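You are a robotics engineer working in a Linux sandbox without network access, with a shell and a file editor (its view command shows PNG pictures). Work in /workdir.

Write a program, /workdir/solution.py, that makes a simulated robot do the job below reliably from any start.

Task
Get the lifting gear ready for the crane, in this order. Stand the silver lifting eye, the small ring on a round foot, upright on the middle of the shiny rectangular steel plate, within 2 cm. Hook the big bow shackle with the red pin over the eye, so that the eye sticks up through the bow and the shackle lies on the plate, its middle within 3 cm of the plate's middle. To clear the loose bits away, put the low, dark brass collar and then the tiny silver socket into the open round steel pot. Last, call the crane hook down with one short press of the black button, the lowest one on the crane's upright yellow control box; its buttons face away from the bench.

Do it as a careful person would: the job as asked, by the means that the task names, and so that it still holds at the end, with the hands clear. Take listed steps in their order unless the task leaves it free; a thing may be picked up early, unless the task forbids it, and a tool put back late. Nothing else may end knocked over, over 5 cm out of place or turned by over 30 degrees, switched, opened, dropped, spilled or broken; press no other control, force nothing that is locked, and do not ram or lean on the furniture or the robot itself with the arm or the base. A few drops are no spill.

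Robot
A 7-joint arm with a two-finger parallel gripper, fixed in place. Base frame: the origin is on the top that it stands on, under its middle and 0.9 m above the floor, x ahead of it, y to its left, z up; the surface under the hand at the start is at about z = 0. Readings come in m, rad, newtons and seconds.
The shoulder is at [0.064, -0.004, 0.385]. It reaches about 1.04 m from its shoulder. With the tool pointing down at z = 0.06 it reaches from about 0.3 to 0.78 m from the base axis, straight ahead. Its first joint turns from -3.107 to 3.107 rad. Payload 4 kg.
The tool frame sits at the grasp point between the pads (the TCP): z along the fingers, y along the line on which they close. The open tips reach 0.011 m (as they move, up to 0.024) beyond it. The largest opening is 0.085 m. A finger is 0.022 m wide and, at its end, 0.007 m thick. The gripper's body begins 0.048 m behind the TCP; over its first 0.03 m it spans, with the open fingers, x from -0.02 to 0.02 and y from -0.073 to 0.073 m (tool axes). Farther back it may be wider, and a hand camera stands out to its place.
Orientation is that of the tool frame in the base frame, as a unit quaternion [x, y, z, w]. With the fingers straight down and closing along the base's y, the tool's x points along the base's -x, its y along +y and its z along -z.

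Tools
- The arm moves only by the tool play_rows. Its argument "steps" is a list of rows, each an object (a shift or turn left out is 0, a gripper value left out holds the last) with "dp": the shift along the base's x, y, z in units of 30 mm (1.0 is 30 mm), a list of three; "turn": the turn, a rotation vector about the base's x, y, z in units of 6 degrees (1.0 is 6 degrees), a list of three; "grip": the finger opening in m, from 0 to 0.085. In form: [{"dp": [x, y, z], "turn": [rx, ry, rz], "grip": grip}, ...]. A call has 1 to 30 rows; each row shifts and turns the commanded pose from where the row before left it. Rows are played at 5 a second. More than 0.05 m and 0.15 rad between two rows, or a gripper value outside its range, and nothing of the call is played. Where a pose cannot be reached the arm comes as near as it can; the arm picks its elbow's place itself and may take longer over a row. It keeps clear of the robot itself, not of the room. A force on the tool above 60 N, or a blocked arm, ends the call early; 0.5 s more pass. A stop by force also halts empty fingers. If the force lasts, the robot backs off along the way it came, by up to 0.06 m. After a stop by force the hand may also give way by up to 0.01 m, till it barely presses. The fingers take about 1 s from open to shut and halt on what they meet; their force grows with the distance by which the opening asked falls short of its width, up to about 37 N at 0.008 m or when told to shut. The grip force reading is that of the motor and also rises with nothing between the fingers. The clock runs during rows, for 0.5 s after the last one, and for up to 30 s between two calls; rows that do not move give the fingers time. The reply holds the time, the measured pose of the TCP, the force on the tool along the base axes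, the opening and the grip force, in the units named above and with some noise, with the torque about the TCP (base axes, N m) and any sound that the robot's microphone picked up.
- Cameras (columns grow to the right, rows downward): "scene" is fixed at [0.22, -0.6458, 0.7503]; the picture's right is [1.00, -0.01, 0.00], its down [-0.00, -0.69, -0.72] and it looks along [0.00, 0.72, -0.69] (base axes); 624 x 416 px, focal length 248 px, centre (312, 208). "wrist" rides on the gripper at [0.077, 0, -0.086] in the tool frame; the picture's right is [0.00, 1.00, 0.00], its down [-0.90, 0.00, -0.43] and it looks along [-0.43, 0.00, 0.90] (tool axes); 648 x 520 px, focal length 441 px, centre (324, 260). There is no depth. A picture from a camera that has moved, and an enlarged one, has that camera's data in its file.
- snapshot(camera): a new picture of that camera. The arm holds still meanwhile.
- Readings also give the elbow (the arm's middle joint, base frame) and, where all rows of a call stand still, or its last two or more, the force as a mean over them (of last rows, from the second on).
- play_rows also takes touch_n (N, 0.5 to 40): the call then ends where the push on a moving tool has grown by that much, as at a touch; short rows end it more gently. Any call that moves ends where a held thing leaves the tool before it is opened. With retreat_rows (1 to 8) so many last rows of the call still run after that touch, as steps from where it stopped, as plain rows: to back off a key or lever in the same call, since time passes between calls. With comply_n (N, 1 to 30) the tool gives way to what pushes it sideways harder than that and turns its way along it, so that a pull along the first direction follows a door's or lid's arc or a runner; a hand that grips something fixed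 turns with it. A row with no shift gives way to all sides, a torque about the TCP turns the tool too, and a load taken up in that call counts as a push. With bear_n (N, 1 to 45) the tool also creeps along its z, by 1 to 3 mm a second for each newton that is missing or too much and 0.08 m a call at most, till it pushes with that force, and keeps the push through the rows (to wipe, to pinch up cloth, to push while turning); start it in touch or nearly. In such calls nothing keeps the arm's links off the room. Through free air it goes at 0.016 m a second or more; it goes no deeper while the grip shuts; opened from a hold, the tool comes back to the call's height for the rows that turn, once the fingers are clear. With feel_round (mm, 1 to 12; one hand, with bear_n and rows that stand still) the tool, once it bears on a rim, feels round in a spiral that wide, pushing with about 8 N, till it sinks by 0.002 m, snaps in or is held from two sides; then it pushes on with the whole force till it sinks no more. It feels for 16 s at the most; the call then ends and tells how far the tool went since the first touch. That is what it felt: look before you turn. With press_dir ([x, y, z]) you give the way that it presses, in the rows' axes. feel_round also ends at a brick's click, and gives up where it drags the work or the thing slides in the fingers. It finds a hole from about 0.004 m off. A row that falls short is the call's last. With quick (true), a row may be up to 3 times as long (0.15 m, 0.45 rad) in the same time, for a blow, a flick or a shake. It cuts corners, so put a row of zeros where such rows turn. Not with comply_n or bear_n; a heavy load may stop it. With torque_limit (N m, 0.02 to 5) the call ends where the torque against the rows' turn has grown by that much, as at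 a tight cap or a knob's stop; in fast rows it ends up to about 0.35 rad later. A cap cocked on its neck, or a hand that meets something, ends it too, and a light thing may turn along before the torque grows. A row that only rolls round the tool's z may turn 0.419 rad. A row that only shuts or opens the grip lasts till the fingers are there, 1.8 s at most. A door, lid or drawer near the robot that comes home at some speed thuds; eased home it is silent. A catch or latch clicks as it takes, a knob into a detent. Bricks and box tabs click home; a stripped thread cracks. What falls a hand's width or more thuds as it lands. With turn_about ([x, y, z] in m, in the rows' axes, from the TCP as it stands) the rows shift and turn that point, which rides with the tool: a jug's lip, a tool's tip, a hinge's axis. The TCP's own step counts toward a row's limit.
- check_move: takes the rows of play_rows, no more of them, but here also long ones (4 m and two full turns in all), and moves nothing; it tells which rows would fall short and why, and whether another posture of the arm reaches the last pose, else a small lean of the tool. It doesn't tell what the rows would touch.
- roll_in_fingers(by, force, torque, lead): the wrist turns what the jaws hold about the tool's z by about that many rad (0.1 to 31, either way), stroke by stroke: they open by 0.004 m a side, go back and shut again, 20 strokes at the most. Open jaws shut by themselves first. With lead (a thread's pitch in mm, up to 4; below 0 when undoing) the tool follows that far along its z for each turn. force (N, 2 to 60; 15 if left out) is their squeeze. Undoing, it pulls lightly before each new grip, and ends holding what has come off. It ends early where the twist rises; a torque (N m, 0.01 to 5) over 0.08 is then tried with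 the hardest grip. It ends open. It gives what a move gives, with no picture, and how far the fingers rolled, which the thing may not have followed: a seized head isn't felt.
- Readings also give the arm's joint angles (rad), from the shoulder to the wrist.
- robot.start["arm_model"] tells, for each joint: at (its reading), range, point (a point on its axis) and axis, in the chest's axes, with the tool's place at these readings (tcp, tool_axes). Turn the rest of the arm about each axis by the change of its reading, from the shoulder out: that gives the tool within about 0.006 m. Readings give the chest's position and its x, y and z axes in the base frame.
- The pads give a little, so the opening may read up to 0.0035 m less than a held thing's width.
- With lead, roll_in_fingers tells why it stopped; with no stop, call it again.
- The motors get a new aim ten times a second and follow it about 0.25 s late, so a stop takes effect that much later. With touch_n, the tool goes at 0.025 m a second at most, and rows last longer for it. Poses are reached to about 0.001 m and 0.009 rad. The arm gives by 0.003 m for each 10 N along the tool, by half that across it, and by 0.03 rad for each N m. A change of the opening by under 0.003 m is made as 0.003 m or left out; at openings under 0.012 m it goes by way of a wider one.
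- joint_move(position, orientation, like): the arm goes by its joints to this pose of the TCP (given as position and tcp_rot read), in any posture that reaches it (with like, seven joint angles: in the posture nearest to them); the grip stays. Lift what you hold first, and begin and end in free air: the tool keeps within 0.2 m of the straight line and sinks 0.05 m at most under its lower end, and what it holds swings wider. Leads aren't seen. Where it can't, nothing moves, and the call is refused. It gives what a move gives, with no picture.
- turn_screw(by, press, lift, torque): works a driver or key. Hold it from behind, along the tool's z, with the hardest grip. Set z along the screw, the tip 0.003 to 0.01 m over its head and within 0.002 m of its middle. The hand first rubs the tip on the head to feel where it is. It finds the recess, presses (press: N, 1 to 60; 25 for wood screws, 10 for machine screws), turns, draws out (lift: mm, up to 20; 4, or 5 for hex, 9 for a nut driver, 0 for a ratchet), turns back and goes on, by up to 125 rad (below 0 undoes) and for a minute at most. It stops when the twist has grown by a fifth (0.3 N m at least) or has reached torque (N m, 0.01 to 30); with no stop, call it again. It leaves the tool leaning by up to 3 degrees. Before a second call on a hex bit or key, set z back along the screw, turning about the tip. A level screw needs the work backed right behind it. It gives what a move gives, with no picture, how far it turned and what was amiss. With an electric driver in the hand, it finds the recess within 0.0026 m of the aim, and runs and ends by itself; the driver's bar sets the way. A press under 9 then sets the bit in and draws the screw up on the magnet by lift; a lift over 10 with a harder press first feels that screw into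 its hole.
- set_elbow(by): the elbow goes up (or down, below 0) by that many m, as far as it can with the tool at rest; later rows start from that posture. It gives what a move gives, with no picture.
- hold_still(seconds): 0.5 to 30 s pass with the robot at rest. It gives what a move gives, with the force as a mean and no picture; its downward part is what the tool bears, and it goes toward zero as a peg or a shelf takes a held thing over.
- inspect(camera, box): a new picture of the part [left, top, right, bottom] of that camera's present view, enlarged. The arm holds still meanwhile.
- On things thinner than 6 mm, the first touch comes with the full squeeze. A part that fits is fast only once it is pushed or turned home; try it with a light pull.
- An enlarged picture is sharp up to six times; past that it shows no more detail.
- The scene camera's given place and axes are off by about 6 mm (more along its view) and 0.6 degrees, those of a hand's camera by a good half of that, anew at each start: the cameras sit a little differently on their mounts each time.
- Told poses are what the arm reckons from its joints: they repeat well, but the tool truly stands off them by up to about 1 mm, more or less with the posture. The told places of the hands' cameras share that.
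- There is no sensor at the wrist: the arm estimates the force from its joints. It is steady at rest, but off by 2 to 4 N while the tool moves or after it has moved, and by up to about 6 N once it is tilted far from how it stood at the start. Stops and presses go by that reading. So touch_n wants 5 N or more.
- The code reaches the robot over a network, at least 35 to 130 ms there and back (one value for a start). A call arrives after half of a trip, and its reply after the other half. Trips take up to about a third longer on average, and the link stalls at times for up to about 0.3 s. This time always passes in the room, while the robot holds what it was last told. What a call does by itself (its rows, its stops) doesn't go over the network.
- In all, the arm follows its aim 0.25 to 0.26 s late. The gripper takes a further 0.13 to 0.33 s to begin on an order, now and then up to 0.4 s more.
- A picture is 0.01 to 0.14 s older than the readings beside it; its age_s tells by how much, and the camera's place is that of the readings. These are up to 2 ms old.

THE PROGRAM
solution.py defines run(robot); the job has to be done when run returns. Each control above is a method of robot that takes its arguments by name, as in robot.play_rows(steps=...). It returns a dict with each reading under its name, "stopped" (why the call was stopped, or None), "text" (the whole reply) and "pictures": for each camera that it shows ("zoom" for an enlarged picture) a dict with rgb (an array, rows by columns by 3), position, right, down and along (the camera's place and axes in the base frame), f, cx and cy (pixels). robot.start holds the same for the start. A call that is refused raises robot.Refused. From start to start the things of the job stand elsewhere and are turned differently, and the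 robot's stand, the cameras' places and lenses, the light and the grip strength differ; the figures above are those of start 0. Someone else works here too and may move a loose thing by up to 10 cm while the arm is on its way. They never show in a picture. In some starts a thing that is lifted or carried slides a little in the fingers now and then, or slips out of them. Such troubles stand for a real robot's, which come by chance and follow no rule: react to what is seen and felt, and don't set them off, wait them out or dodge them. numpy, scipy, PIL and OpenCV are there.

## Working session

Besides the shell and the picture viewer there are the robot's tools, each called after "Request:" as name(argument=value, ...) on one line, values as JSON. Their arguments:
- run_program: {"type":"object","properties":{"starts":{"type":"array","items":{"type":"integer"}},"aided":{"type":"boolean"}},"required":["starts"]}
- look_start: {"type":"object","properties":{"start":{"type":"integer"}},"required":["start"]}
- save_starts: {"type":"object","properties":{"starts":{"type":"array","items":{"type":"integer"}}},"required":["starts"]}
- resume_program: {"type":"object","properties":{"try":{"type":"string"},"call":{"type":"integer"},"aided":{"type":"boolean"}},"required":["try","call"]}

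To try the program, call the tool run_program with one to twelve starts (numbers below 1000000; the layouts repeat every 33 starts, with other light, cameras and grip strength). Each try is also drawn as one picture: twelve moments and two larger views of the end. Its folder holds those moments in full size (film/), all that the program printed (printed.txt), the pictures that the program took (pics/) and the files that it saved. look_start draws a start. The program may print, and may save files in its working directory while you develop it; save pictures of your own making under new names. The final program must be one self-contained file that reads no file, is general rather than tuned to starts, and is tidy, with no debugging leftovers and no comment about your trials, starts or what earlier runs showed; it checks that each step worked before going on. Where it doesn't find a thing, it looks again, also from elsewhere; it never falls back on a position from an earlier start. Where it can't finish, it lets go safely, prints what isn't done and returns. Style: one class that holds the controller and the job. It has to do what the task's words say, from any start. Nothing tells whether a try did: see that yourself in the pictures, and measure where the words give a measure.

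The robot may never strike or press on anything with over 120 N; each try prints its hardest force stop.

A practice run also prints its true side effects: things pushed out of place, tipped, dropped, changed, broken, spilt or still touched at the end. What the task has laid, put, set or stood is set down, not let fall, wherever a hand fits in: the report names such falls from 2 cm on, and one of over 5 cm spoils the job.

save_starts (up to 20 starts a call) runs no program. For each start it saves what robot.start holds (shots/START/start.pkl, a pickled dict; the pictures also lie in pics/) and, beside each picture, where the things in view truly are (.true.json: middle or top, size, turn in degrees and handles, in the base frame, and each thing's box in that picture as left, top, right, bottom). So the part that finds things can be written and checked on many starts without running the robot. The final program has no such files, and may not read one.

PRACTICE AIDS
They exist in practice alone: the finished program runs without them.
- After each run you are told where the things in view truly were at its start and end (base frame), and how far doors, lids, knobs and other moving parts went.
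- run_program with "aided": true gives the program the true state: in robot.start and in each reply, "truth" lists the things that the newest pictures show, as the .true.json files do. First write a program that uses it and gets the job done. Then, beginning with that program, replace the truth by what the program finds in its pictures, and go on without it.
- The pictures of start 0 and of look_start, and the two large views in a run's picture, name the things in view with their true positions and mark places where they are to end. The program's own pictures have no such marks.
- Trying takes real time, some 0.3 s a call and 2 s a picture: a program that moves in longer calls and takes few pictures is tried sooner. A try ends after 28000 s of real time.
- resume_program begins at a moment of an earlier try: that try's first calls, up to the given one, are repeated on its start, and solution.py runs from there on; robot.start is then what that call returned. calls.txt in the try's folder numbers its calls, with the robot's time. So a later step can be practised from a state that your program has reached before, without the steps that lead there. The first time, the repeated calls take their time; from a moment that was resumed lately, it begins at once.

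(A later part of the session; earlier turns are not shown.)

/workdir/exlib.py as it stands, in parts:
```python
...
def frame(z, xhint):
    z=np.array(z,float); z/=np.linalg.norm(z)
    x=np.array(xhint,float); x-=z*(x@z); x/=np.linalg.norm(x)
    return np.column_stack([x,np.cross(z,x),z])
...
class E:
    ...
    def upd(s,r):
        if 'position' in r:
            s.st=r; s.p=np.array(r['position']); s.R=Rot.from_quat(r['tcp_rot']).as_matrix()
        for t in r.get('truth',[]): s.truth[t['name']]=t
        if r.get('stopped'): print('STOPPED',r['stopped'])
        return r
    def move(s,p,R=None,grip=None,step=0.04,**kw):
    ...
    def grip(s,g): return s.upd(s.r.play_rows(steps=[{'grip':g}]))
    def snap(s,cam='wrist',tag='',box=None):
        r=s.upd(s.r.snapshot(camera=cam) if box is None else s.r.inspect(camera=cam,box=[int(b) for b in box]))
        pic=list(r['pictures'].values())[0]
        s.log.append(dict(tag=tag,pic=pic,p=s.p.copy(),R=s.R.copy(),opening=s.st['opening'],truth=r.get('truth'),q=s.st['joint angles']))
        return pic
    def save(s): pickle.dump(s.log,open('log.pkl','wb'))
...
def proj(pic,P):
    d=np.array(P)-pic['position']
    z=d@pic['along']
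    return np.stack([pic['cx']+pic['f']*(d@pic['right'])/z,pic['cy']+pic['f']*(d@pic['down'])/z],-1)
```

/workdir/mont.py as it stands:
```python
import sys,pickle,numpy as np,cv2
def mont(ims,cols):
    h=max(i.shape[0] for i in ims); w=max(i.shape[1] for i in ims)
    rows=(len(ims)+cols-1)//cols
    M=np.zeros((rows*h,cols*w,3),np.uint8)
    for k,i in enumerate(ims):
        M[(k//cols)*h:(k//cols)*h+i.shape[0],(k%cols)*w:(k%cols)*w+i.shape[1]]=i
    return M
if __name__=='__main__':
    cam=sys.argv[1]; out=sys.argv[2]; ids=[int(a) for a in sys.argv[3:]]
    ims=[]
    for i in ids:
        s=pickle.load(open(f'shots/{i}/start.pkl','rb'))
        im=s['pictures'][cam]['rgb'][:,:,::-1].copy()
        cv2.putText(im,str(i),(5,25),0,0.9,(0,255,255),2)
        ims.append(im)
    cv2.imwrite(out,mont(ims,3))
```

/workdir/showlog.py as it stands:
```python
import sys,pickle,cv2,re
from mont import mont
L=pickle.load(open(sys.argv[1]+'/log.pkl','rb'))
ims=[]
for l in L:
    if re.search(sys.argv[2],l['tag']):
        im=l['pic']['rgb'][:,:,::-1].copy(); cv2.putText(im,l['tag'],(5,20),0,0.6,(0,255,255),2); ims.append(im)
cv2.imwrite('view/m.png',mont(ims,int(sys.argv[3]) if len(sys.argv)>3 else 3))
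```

View /workdir/view/m.png

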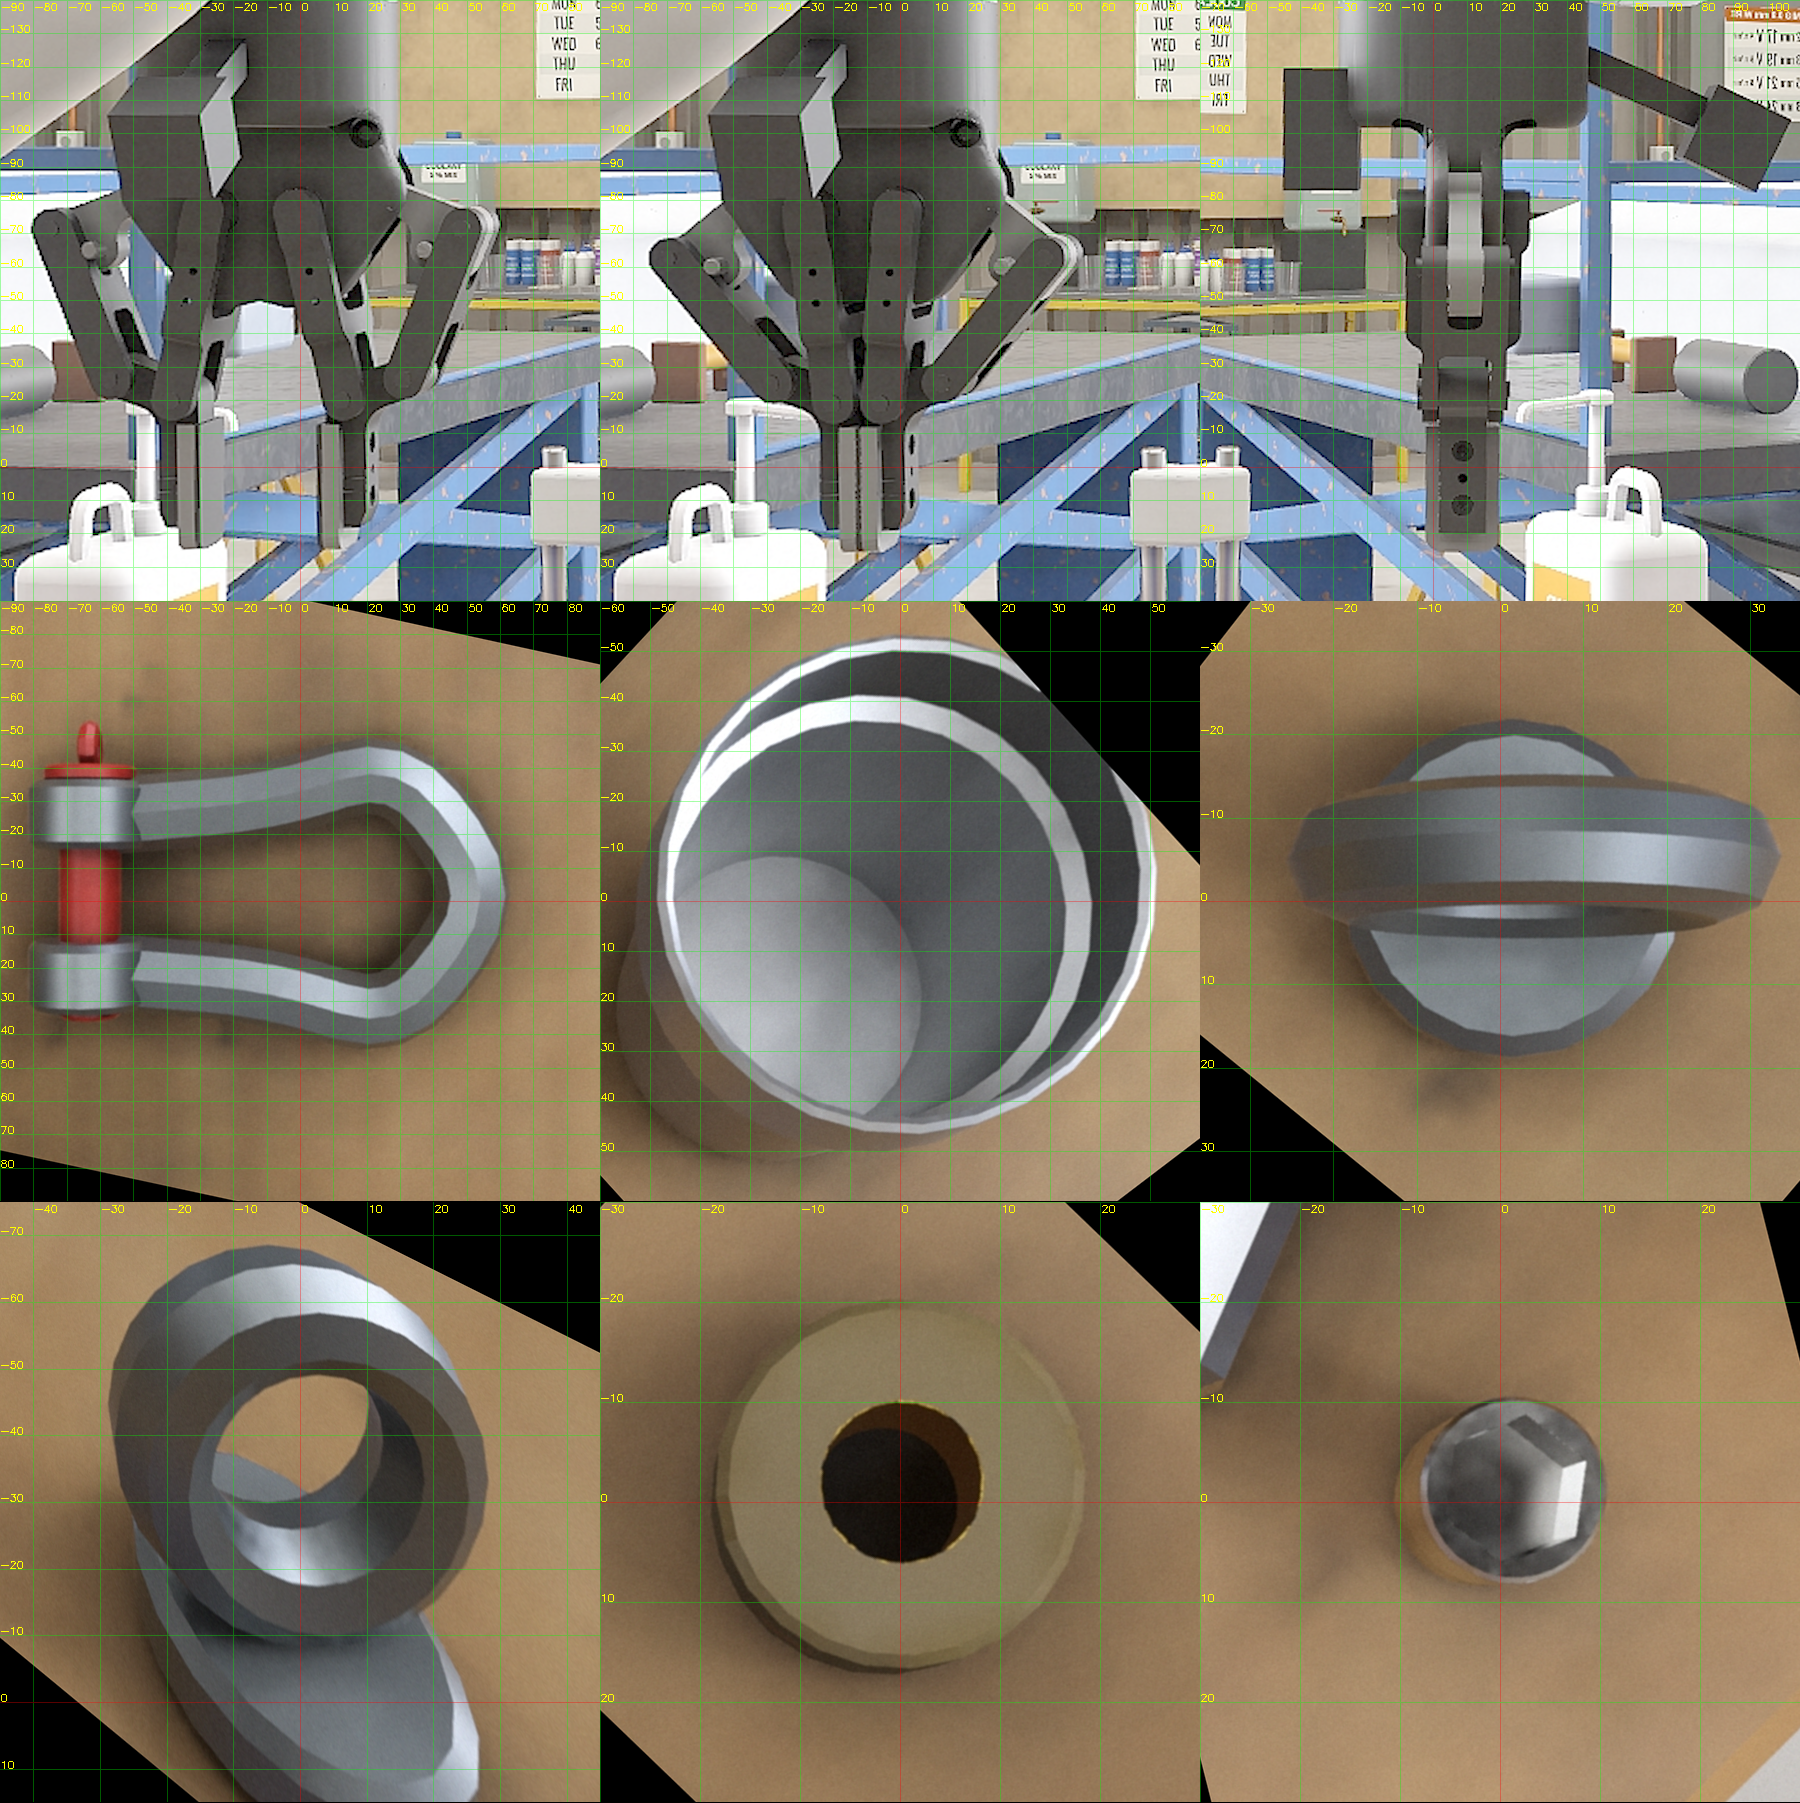

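```bash
cd /workdir && cat >> exlib.py <<'EOF'
def tool(heading,tilt=(0,0)):
    """heading: direction of -x; tilt: horizontal vector (rad) toward which the fingers point"""
    R=Rot.from_euler('z',heading).as_matrix()@np.diag([-1.,1,-1])
    return Rot.from_rotvec([tilt[1],-tilt[0],0]).as_matrix()@R
def short(r): return {k:r[k] for k in ['time','position','force','torque','opening','grasp_force','joint angles','stopped'] if k in r}
EOF
cat exlib.py > solution.py; cat >> solution.py <<'EOF'
def run(robot):
    e=E(robot); T=e.truth
    def C(n): return np.array(T[n]['centre'])
    def tr(n): print('   ',n,{k:T[n].get(k) for k in ['centre','yaw','tilt','foot_top_z']})
    def turn_to(p,h0,h1,tilt=(0,0),**k):
        if abs(h1-h0)>2: e.move((e.p+p)/2,tool((h0+h1)/2))
        return e.move(p,tool(h1,tilt),**k)
    def both(tag):
        e.snap('wrist',tag); u=proj(robot.start['pictures']['scene'],e.p+[0,0,0.02]); e.snap('scene',tag+'S',[u[0]-60,u[1]-40,u[0]+60,u[1]+40])
    eye=C('lifting eye'); h=np.radians(T['lifting eye']['yaw']%180); pl=C('jig plate'); hp=np.radians(T['jig plate']['yaw']%180)
    e.move([eye[0],eye[1],0.33]); turn_to([eye[0],eye[1],0.15],0,h,grip=0.045); both('eyehover')
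    e.move([eye[0],eye[1],0.052]); print('eye grip',short(e.grip(0.0))); both('eyegrip')
    e.move(e.p+[0,0,0.06]); print(short(e.upd(robot.hold_still(seconds=1))), e.st.get('mean force')); 
    turn_to([pl[0],pl[1],0.112],h,hp); both('eyeover')
    print('touch',short(e.move(e.p-[0,0,0.05],touch_n=6))); tr('lifting eye')
    e.grip(0.045); e.move(e.p+[0,0,0.12]); both('eyeplaced'); tr('lifting eye')
    s=C('big bow shackle'); a=np.radians(T['big bow shackle']['yaw']); ax=np.array([np.cos(a),np.sin(a),0]); hs=a+np.pi
    g=s-0.025*ax
    print(short(turn_to([g[0],g[1],0.12],hp,hs,grip=0.085))); both('shhover'); print(short(e.upd(robot.hold_still(seconds=1))), e.st.get('mean force'))
    print(short(e.move([g[0],g[1],0.02],touch_n=8))); print('sh grip',short(e.grip(0.0))); both('shgrip'); tr('big bow shackle')
    e.move(e.p+[0,0,0.11]); print(short(e.upd(robot.hold_still(seconds=1))), e.st.get('mean force')); both('shlift'); tr('big bow shackle')
    ey=C('lifting eye'); ax2=-np.array([np.cos(hp),np.sin(hp),0]); t=ey-0.04*ax2
    print(short(turn_to([t[0],t[1],0.13],hs,hp))); both('shover'); tr('big bow shackle')
    print('touch',short(e.move([t[0],t[1],0.03],touch_n=8))); both('shdown'); tr('big bow shackle'); tr('lifting eye')
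    e.grip(0.085); e.move(e.p+[0,0,0.14]); both('shplaced'); tr('big bow shackle'); tr('lifting eye')
    pot=C('oil pot')
    turn_to([pot[0],pot[1],0.18],hp,0); both('pothover'); 
    for g in [0.034,0.018,0.0]:
        e.grip(g); e.move([pot[0],pot[1],0.11]); print('pot',g,short(e.move([pot[0],pot[1],0.02],touch_n=6))); both(f'pot{g}'); tr('oil pot'); e.move([pot[0],pot[1],0.13])
    e.move([0.45,-0.2,0.25]); e.move([0.33,-0.5,0.25])
    b=np.array(T['crane hoist down button']['handles'][0])
    yaw,dip=np.radians(30),np.radians(40)
    z=np.array([np.cos(yaw)*np.cos(dip),np.sin(yaw)*np.cos(dip),-np.sin(dip)])
    R=frame(z,[0,-1,0]); tipc=R@np.array([-0.009,0,0.0225])
    print(short(e.move(b-tipc+[-0.2,-0.08,0.0],R))); both('box1')
    print(short(e.move(b-tipc+[0,-0.06,0.0],R))); both('box2')
    print(short(e.move(b-tipc+[0,-0.01,0.0],R))); both('box3')
    e.snap('scene','before')
    r=e.upd(robot.play_rows(steps=[{'dp':[0,0.005/0.03,0]}]*4+[{'dp':[0,-0.5,0]}]*2,touch_n=15,retreat_rows=2)); print(r['text'])
    e.snap('scene','after')
    e.move(b-tipc+[0,-0.06,0.0],R); e.move(b-tipc+[-0.2,-0.08,0.0],R)
    e.move([0.35,-0.3,0.25],frame([0.7,-0.3,0.7],[0,0,-1])); e.snap('wrist','up')
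    print([t for t in T.values() if 'hook' in t['name']])
    e.save()
EOF
```

```text
(no output)
```

Request:
run_program(starts=[28], aided=true)

```text
start 28: the program ran to its end; ended at 95 s after 79 calls; force stops 0; side effects: none; picture: runs/005_start28/film.png
truly, at the start (base frame, m): lifting eye middle [0.448, -0.063, 0.031], turned -92.0 degrees; jig plate middle [0.278, -0.22, 0.01], turned -154.0 degrees; big bow shackle middle [0.312, 0.062, 0.014], turned -90.0 degrees; brass collar middle [0.778, -0.11, 0.01], turned 87.0 degrees; oil pot middle [0.632, -0.174, 0.04], turned 90.0 degrees; socket middle [0.624, -0.028, 0.014], turned 41.0 degrees; crane hoist down button middle [0.608, -0.444, 0.16], slid to -0.0 (shut 0.0, open 0.005); crane emergency stop middle [0.608, -0.47, 0.31], slid to 0.0 (shut 0.0, open 0.012); crane hoist up button middle [0.608, -0.444, 0.23], slid to -0.0 (shut 0.0, open 0.005)
truly, at the end (base frame, m): lifting eye middle [0.265, -0.275, 0.051], turned 157.0 degrees; jig plate middle [0.278, -0.22, 0.01], turned -154.0 degrees; big bow shackle middle [0.289, -0.214, 0.041], turned -154.0 degrees; brass collar middle [0.778, -0.11, 0.01], turned 87.0 degrees; oil pot middle [0.632, -0.175, 0.04], turned 90.0 degrees; socket middle [0.624, -0.028, 0.014], turned 41.0 degrees; crane hoist down button middle [0.608, -0.444, 0.16], slid to -0.0 (shut 0.0, open 0.005); crane hoist up button middle [0.608, -0.444, 0.23], slid to -0.0 (shut 0.0, open 0.005); crane emergency stop middle [0.608, -0.47, 0.31], slid to 0.0 (shut 0.0, open 0.012)
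truly, parts that move: crane hoist down button slides from 0 (shut) to 5 (open) mm: -0 at the start, -0 to -0 on the way, -0 at the end; crane emergency stop slides from 0 (shut) to 12 (open) mm: 0 at the start, 0 to 0 on the way, 0 at the end; crane hoist up button slides from 0 (shut) to 5 (open) mm: -0 at the start, -0 to -0 on the way, -0 at the end; dot marker mark button slides from 0 (shut) to 5 (open) mm: -0 at the start, -0 to -0 on the way, -0 at the end; main bench gauge drawer slides from 0 (shut) to 400 (open) mm: 0 at the start, 0 to 0 on the way, 0 at the end; dot marker stylus slides from 0 (shut) to 58 (open) mm: 0 at the start, 0 to 0 on the way, 0 at the end
anged by as much as was asked; the commanded pose now lies on the row's line, as far along as the tool got
pot 0.018 {'time': 63.4, 'position': [0.6326, -0.1741, 0.0541], 'force': [0.5, -0.4, -0.9], 'torque': [0.0, 0.16, 0.03], 'opening': 0.0183, 'grasp_force': 0.1, 'joint angles': [-0.267, 1.082, 0.061, 1.258, -0.079, 0.803, -2.793], 'stopped': "stopped in row 3: the force on the tool changed by as much as was asked; the commanded pose now lies on the row's line, as far along as the tool got"}
    oil pot {'centre': [0.632, -0.174, 0.04], 'yaw': 90.0, 'tilt': 0, 'foot_top_z': [0.0, 0.08]}
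STOPPED stopped in row 3: the force on the tool changed by as much as was asked; the commanded pose now lies on the row's line, as far along as the tool got
pot 0.0 {'time': 70.7, 'position': [0.6326, -0.1748, 0.0429], 'force': [-0.1, -1.7, 1.3], 'torque': [0.28, 0.24, 0.12], 'opening': 0.0, 'grasp_force': 16.2, 'joint angles': [-0.262, 1.101, 0.075, 1.257, -0.096, 0.782, -2.78], 'stopped': "stopped in row 3: the force on the tool changed by as much as was asked; the commanded pose now lies on the row's line, as far along as the tool got"}
    oil pot {'centre': [0.632, -0.175, 0.04], 'yaw': 90.0, 'tilt': 0, 'foot_top_z': [0.0, 0.08]}
{'time': 80.6, 'position': [0.3954, -0.5464, 0.1734], 'force': [-2.3, 0.9, -3.6], 'torque': [0.11, -0.44, -0.18], 'opening': 0.0, 'grasp_force': 21.0, 'joint angles': [-1.593, 1.354, -0.726, 0.777, -0.14, 1.36, -0.049], 'stopped': None}
{'time': 82.7, 'position': [0.5955, -0.5277, 0.1719], 'force': [-2.1, -0.2, -5.2], 'torque': [0.31, -0.46, -0.02], 'opening': 0.0, 'grasp_force': 21.6, 'joint angles': [-1.187, 1.497, -0.717, 0.323, -0.159, 1.401, -0.272], 'stopped': None}
{'time': 84.1, 'position': [0.5956, -0.477, 0.1718], 'force': [-1.5, -1.2, -1.9], 'torque': [0.31, -0.16, -0.01], 'opening': 0.0, 'grasp_force': 20.6, 'joint angles': [-1.276, 1.358, -0.73, 0.768, -0.178, 1.122, -0.253], 'stopped': None}
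time: 87.8
position: [0.5952, -0.4868, 0.173]
tcp_rot: [0.691, -0.587, 0.141, -0.398]
force: [-2.3, -0.2, -5.5]
torque: [0.35, -0.68, -0.06]
opening: 0.0
grasp_force: 21.5
joint angles: [-1.262, 1.377, -0.719, 0.695, -0.182, 1.175, -0.255]
elbow: [0.1789, -0.3951, 0.4699]
joints allow a turn about the tool's z of: [2.967, -3.665]
chest position: [-0.0001, 0.0001, 0.3849]
chest axes: [[1.0, 0.0, 0.0], [0.0, 1.0, 0.0], [0.0, 0.0, 1.0]]
heard: click
STOPPED stopped in row 15: the arm was blocked; the commanded pose is now the measured one
[]
```

```bash
cd /workdir && head -40 runs/005_start28/printed.txt | cut -c1-330; python3 showlog.py runs/005_start28 '^(eye|sh)' 5
```

```text
eye grip {'time': 9.0, 'position': [0.448, -0.0631, 0.0516], 'force': [1.4, -1.0, -1.3], 'torque': [0.17, 0.2, 0.0], 'opening': 0.0129, 'grasp_force': 25.7, 'joint angles': [-0.286, 0.855, -0.173, 2.039, 0.482, 0.29, -1.899], 'stopped': None}
{'time': 12.6, 'position': [0.4486, -0.0629, 0.1109], 'force': [-0.4, -0.9, -3.5], 'torque': [0.07, 0.05, 0.06], 'opening': 0.0129, 'grasp_force': 25.7, 'joint angles': [-0.365, 0.721, -0.288, 2.03, 0.447, 0.454, -1.868], 'stopped': None} [-0.35, -0.98, -3.47]
STOPPED stopped in row 2: the force on the tool changed by as much as was asked; the commanded pose now lies on the row's line, as far along as the tool got
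touch {'time': 17.8, 'position': [0.278, -0.2195, 0.0713], 'force': [-0.6, 0.7, -2.9], 'torque': [-0.19, -0.04, 0.08], 'opening': 0.0129, 'grasp_force': 25.4, 'joint angles': [-0.805, 0.745, -0.016, 2.32, 0.143, 0.079, -2.033], 'stopped': "stopped in row 2: the force on the tool changed by as much as was asked; the commanded pos
    lifting eye {'centre': [0.278, -0.219, 0.051], 'yaw': -154.0, 'tilt': 0, 'foot_top_z': [0.02, 0.082]}
    lifting eye {'centre': [0.278, -0.219, 0.051], 'yaw': -154.0, 'tilt': 0, 'foot_top_z': [0.02, 0.082]}
{'time': 23.6, 'position': [0.3122, 0.0858, 0.1199], 'force': [0.1, -2.0, -1.3], 'torque': [0.24, 0.13, -0.02], 'opening': 0.085, 'grasp_force': 0.2, 'joint angles': [0.257, 0.567, -0.093, 2.438, 0.358, 0.15, -2.264], 'stopped': None}
{'time': 25.5, 'position': [0.3124, 0.0858, 0.1199], 'force': [0.2, -2.0, -1.3], 'torque': [0.24, 0.16, 0.0], 'opening': 0.085, 'grasp_force': 0.0, 'joint angles': [0.257, 0.567, -0.093, 2.438, 0.358, 0.152, -2.264], 'stopped': None} [0.2, -2.0, -1.37]
{'time': 30.9, 'position': [0.3122, 0.0887, 0.02], 'force': [-0.7, -0.3, -0.1], 'torque': [-0.01, -0.08, 0.07], 'opening': 0.085, 'grasp_force': 0.1, 'joint angles': [0.405, 0.93, 0.091, 2.435, 0.311, -0.229, -2.229], 'stopped': None}
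sh grip {'time': 32.8, 'position': [0.3125, 0.0887, 0.0202], 'force': [1.8, -1.4, 2.5], 'torque': [0.05, 0.4, -0.12], 'opening': 0.0753, 'grasp_force': 25.7, 'joint angles': [0.405, 0.93, 0.091, 2.435, 0.311, -0.23, -2.229], 'stopped': None}
    big bow shackle {'centre': [0.312, 0.062, 0.014], 'yaw': -90.0, 'tilt': 3, 'foot_top_z': [-0.007, 0.036]}
{'time': 36.7, 'position': [0.3128, 0.0882, 0.13], 'force': [-0.7, -0.8, -15.6], 'torque': [0.23, 0.0, -0.03], 'opening': 0.0753, 'grasp_force': 25.5, 'joint angles': [0.22, 0.534, -0.143, 2.429, 0.37, 0.195, -2.283], 'stopped': None} [-0.61, -0.84, -15.63]
    big bow shackle {'centre': [0.312, 0.064, 0.112], 'yaw': -90.0, 'tilt': 39, 'foot_top_z': [0.049, 0.176]}
{'time': 39.3, 'position': [0.3131, -0.2007, 0.1291], 'force': [0.6, -0.8, -14.6], 'torque': [0.2, 0.1, -0.01], 'opening': 0.0753, 'grasp_force': 25.2, 'joint angles': [-0.731, 0.576, -0.079, 2.265, 0.155, 0.302, -2.169], 'stopped': None}
    big bow shackle {'centre': [0.292, -0.212, 0.111], 'yaw': -153.0, 'tilt': 39, 'foot_top_z': [0.048, 0.175]}
STOPPED stopped in row 3: the force on the tool changed by as much as was asked; the commanded pose now lies on the row's line, as far along as the tool got
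touch {'time': 43.9, 'position': [0.3147, -0.2019, 0.0486], 'force': [0.0, -1.5, -11.5], 'torque': [0.24, 0.04, 0.02], 'opening': 0.0749, 'grasp_force': 25.3, 'joint angles': [-0.675, 0.819, -0.007, 2.265, 0.141, 0.059, -2.155], 'stopped': "stopped in row 3: the force on the tool changed by as much as was asked; the commanded po
    big bow shackle {'centre': [0.289, -0.214, 0.041], 'yaw': -154.0, 'tilt': 3, 'foot_top_z': [0.019, 0.063]}
    lifting eye {'centre': [0.265, -0.275, 0.051], 'yaw': 157.0, 'tilt': 0, 'foot_top_z': [0.02, 0.082]}
    big bow shackle {'centre': [0.289, -0.214, 0.041], 'yaw': -154.0, 'tilt': 3, 'foot_top_z': [0.019, 0.063]}
    lifting eye {'centre': [0.265, -0.275, 0.051], 'yaw': 157.0, 'tilt': 0, 'foot_top_z': [0.02, 0.082]}
STOPPED stopped in row 3: the force on the tool changed by as much as was asked; the commanded pose now lies on the row's line, as far along as the tool got
pot 0.034 {'time': 56.5, 'position': [0.6329, -0.1746, 0.0592], 'force': [0.2, -0.8, 0.3], 'torque': [0.13, 0.1, -0.01], 'opening': 0.0343, 'grasp_force': 0.4, 'joint angles': [-0.272, 1.073, 0.052, 1.255, -0.065, 0.812, -2.801], 'stopped': "stopped in row 3: the force on the tool changed by as much as was asked; the commanded p
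    oil pot {'centre': [0.633, -0.175, 0.04], 'yaw': 90.0, 'tilt': 0, 'foot_top_z': [0.0, 0.08]}
STOPPED stopped in row 3: the force on the tool changed by as much as was asked; the commanded pose now lies on the row's line, as far along as the tool got
pot 0.018 {'time': 63.4, 'position': [0.6326, -0.1741, 0.0541], 'force': [0.5, -0.4, -0.9], 'torque': [0.0, 0.16, 0.03], 'opening': 0.0183, 'grasp_force': 0.1, 'joint angles': [-0.267, 1.082, 0.061, 1.258, -0.079, 0.803, -2.793], 'stopped': "stopped in row 3: the force on the tool changed by as much as was asked; the commanded p
    oil pot {'centre': [0.632, -0.174, 0.04], 'yaw': 90.0, 'tilt': 0, 'foot_top_z': [0.0, 0.08]}
STOPPED stopped in row 3: the force on the tool changed by as much as was asked; the commanded pose now lies on the row's line, as far along as the tool got
pot 0.0 {'time': 70.7, 'position': [0.6326, -0.1748, 0.0429], 'force': [-0.1, -1.7, 1.3], 'torque': [0.28, 0.24, 0.12], 'opening': 0.0, 'grasp_force': 16.2, 'joint angles': [-0.262, 1.101, 0.075, 1.257, -0.096, 0.782, -2.78], 'stopped': "stopped in row 3: the force on the tool changed by as much as was asked; the commanded pose 
    oil pot {'centre': [0.632, -0.175, 0.04], 'yaw': 90.0, 'tilt': 0, 'foot_top_z': [0.0, 0.08]}
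{'time': 80.6, 'position': [0.3954, -0.5464, 0.1734], 'force': [-2.3, 0.9, -3.6], 'torque': [0.11, -0.44, -0.18], 'opening': 0.0, 'grasp_force': 21.0, 'joint angles': [-1.593, 1.354, -0.726, 0.777, -0.14, 1.36, -0.049], 'stopped': None}
{'time': 82.7, 'position': [0.5955, -0.5277, 0.1719], 'force': [-2.1, -0.2, -5.2], 'torque': [0.31, -0.46, -0.02], 'opening': 0.0, 'grasp_force': 21.6, 'joint angles': [-1.187, 1.497, -0.717, 0.323, -0.159, 1.401, -0.272], 'stopped': None}
{'time': 84.1, 'position': [0.5956, -0.477, 0.1718], 'force': [-1.5, -1.2, -1.9], 'torque': [0.31, -0.16, -0.01], 'opening': 0.0, 'grasp_force': 20.6, 'joint angles': [-1.276, 1.358, -0.73, 0.768, -0.178, 1.122, -0.253], 'stopped': None}
time: 87.8
position: [0.5952, -0.4868, 0.173]
tcp_rot: [0.691, -0.587, 0.141, -0.398]
force: [-2.3, -0.2, -5.5]
torque: [0.35, -0.68, -0.06]
opening: 0.0
grasp_force: 21.5
```

View /workdir/view/m.png

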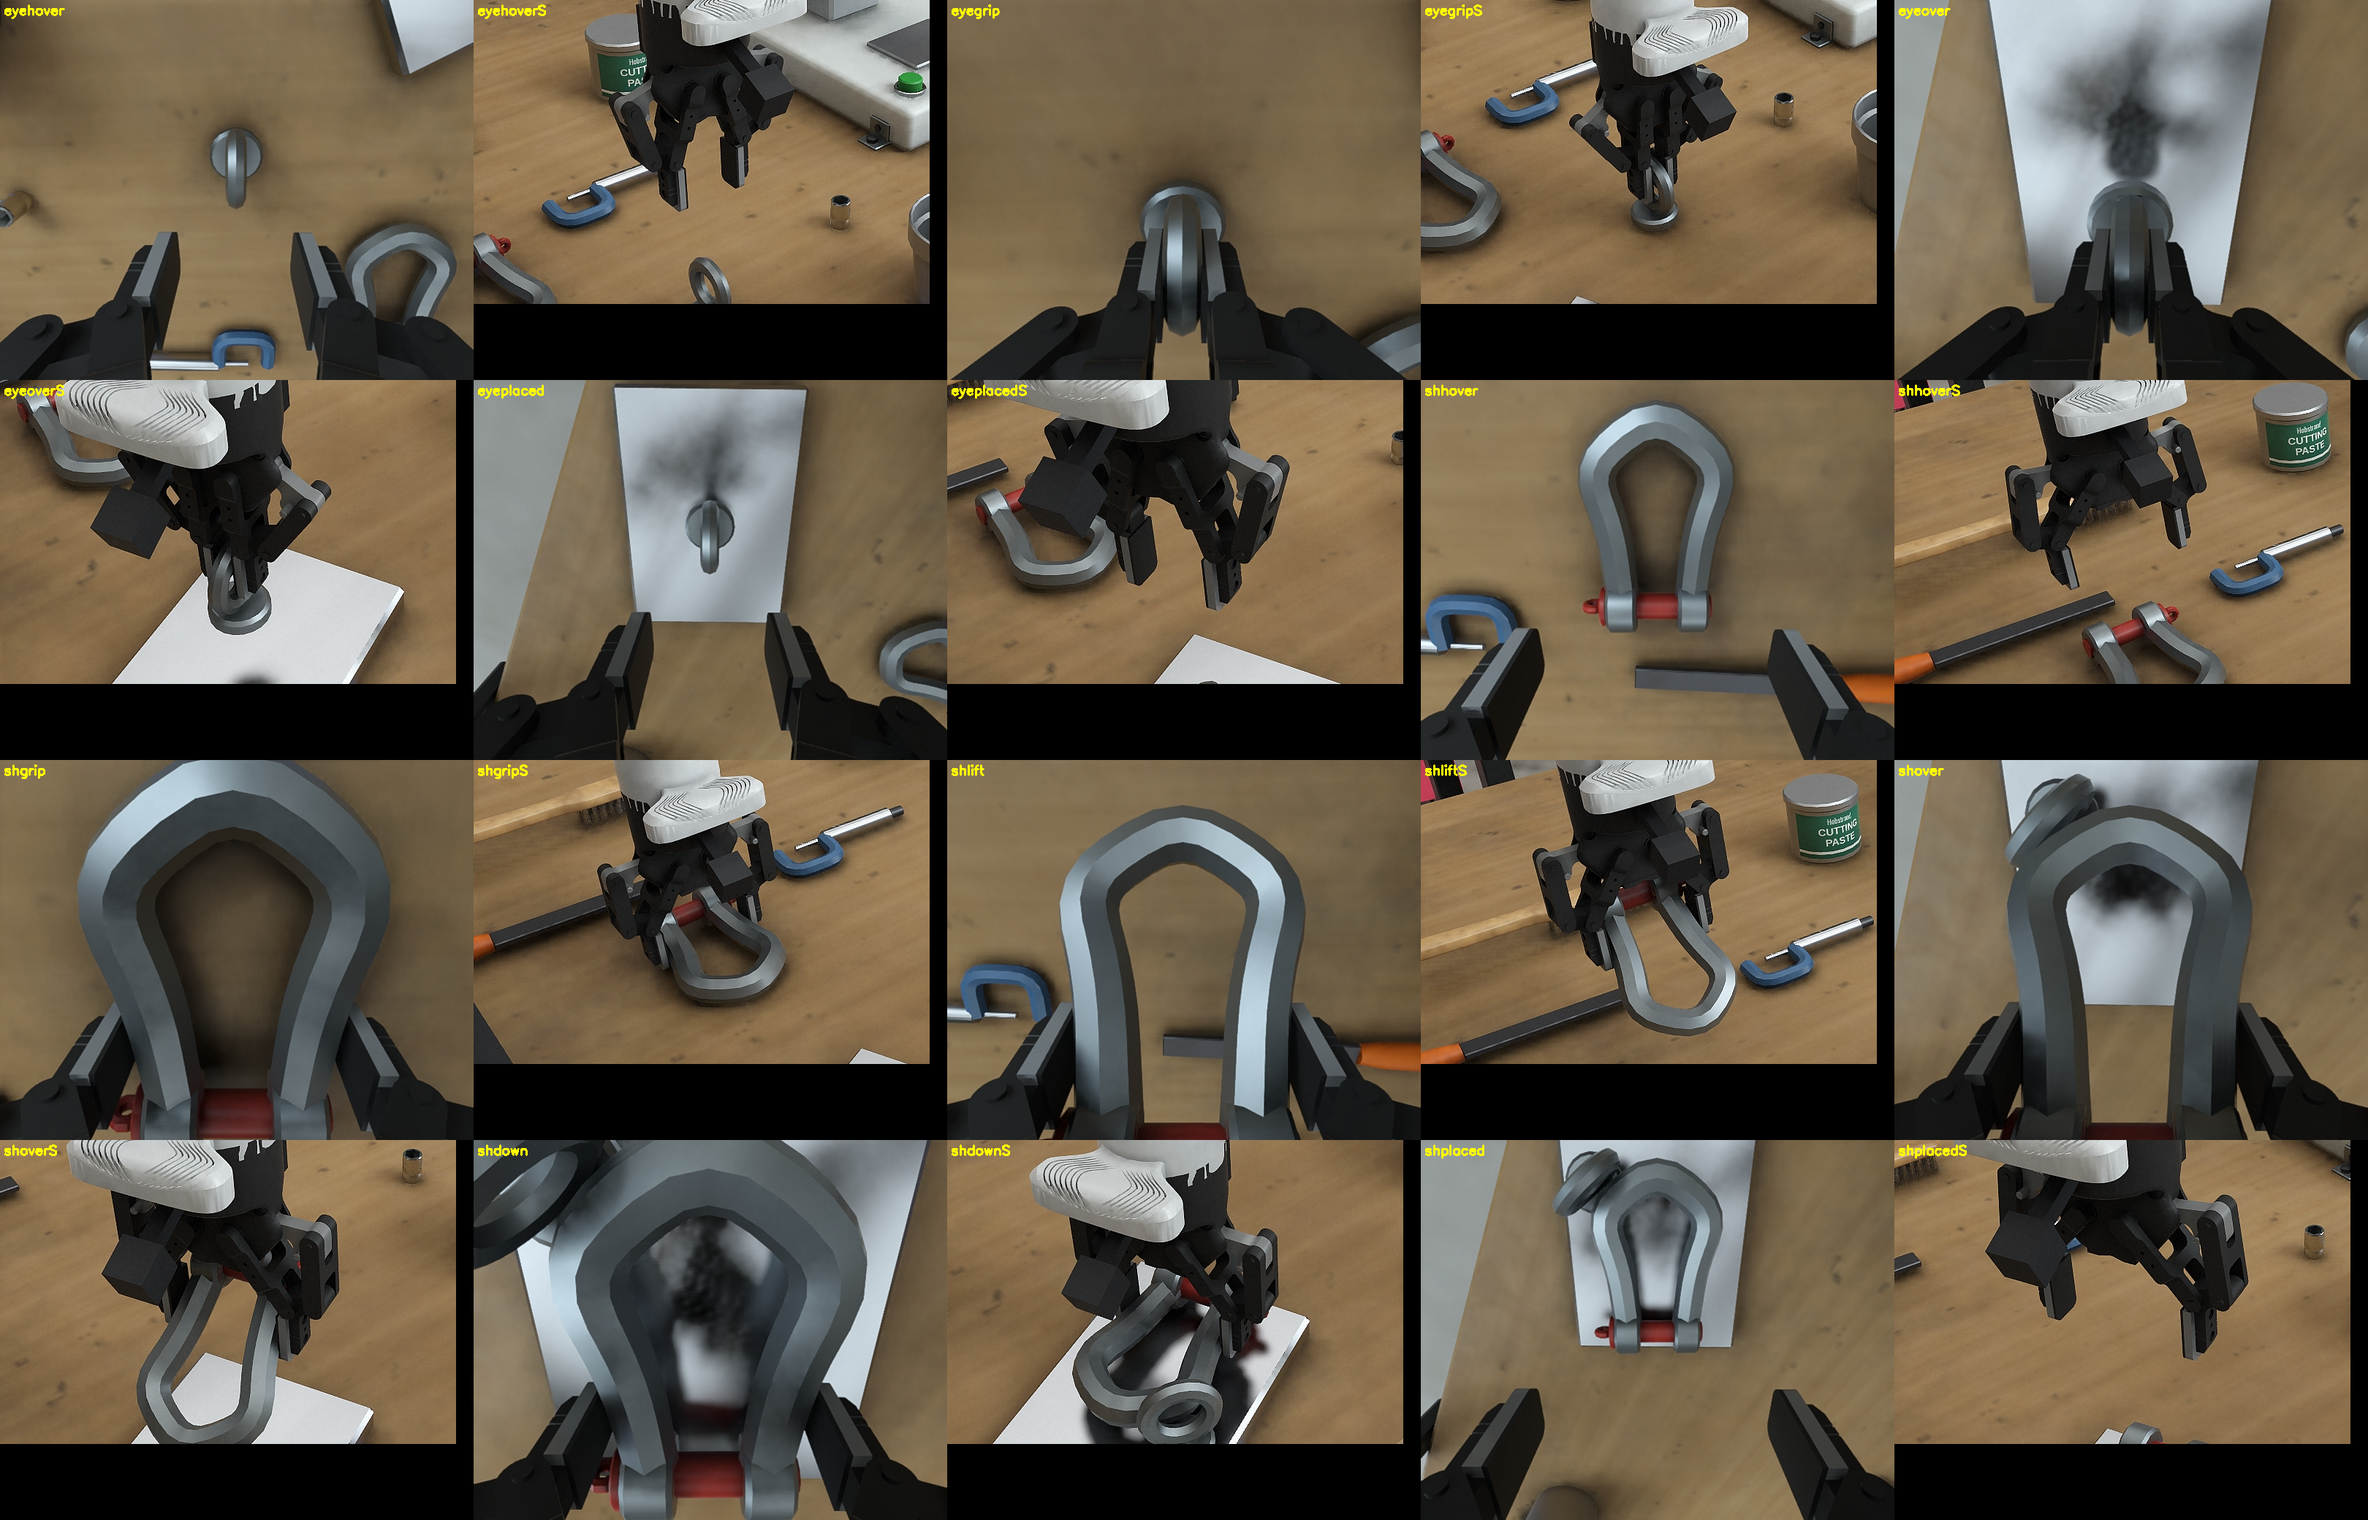

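```bash
cd /workdir && python3 showlog.py runs/005_start28 '^(pot0.*S|box|before|after|up)' 4
```

```text
(no output)
```

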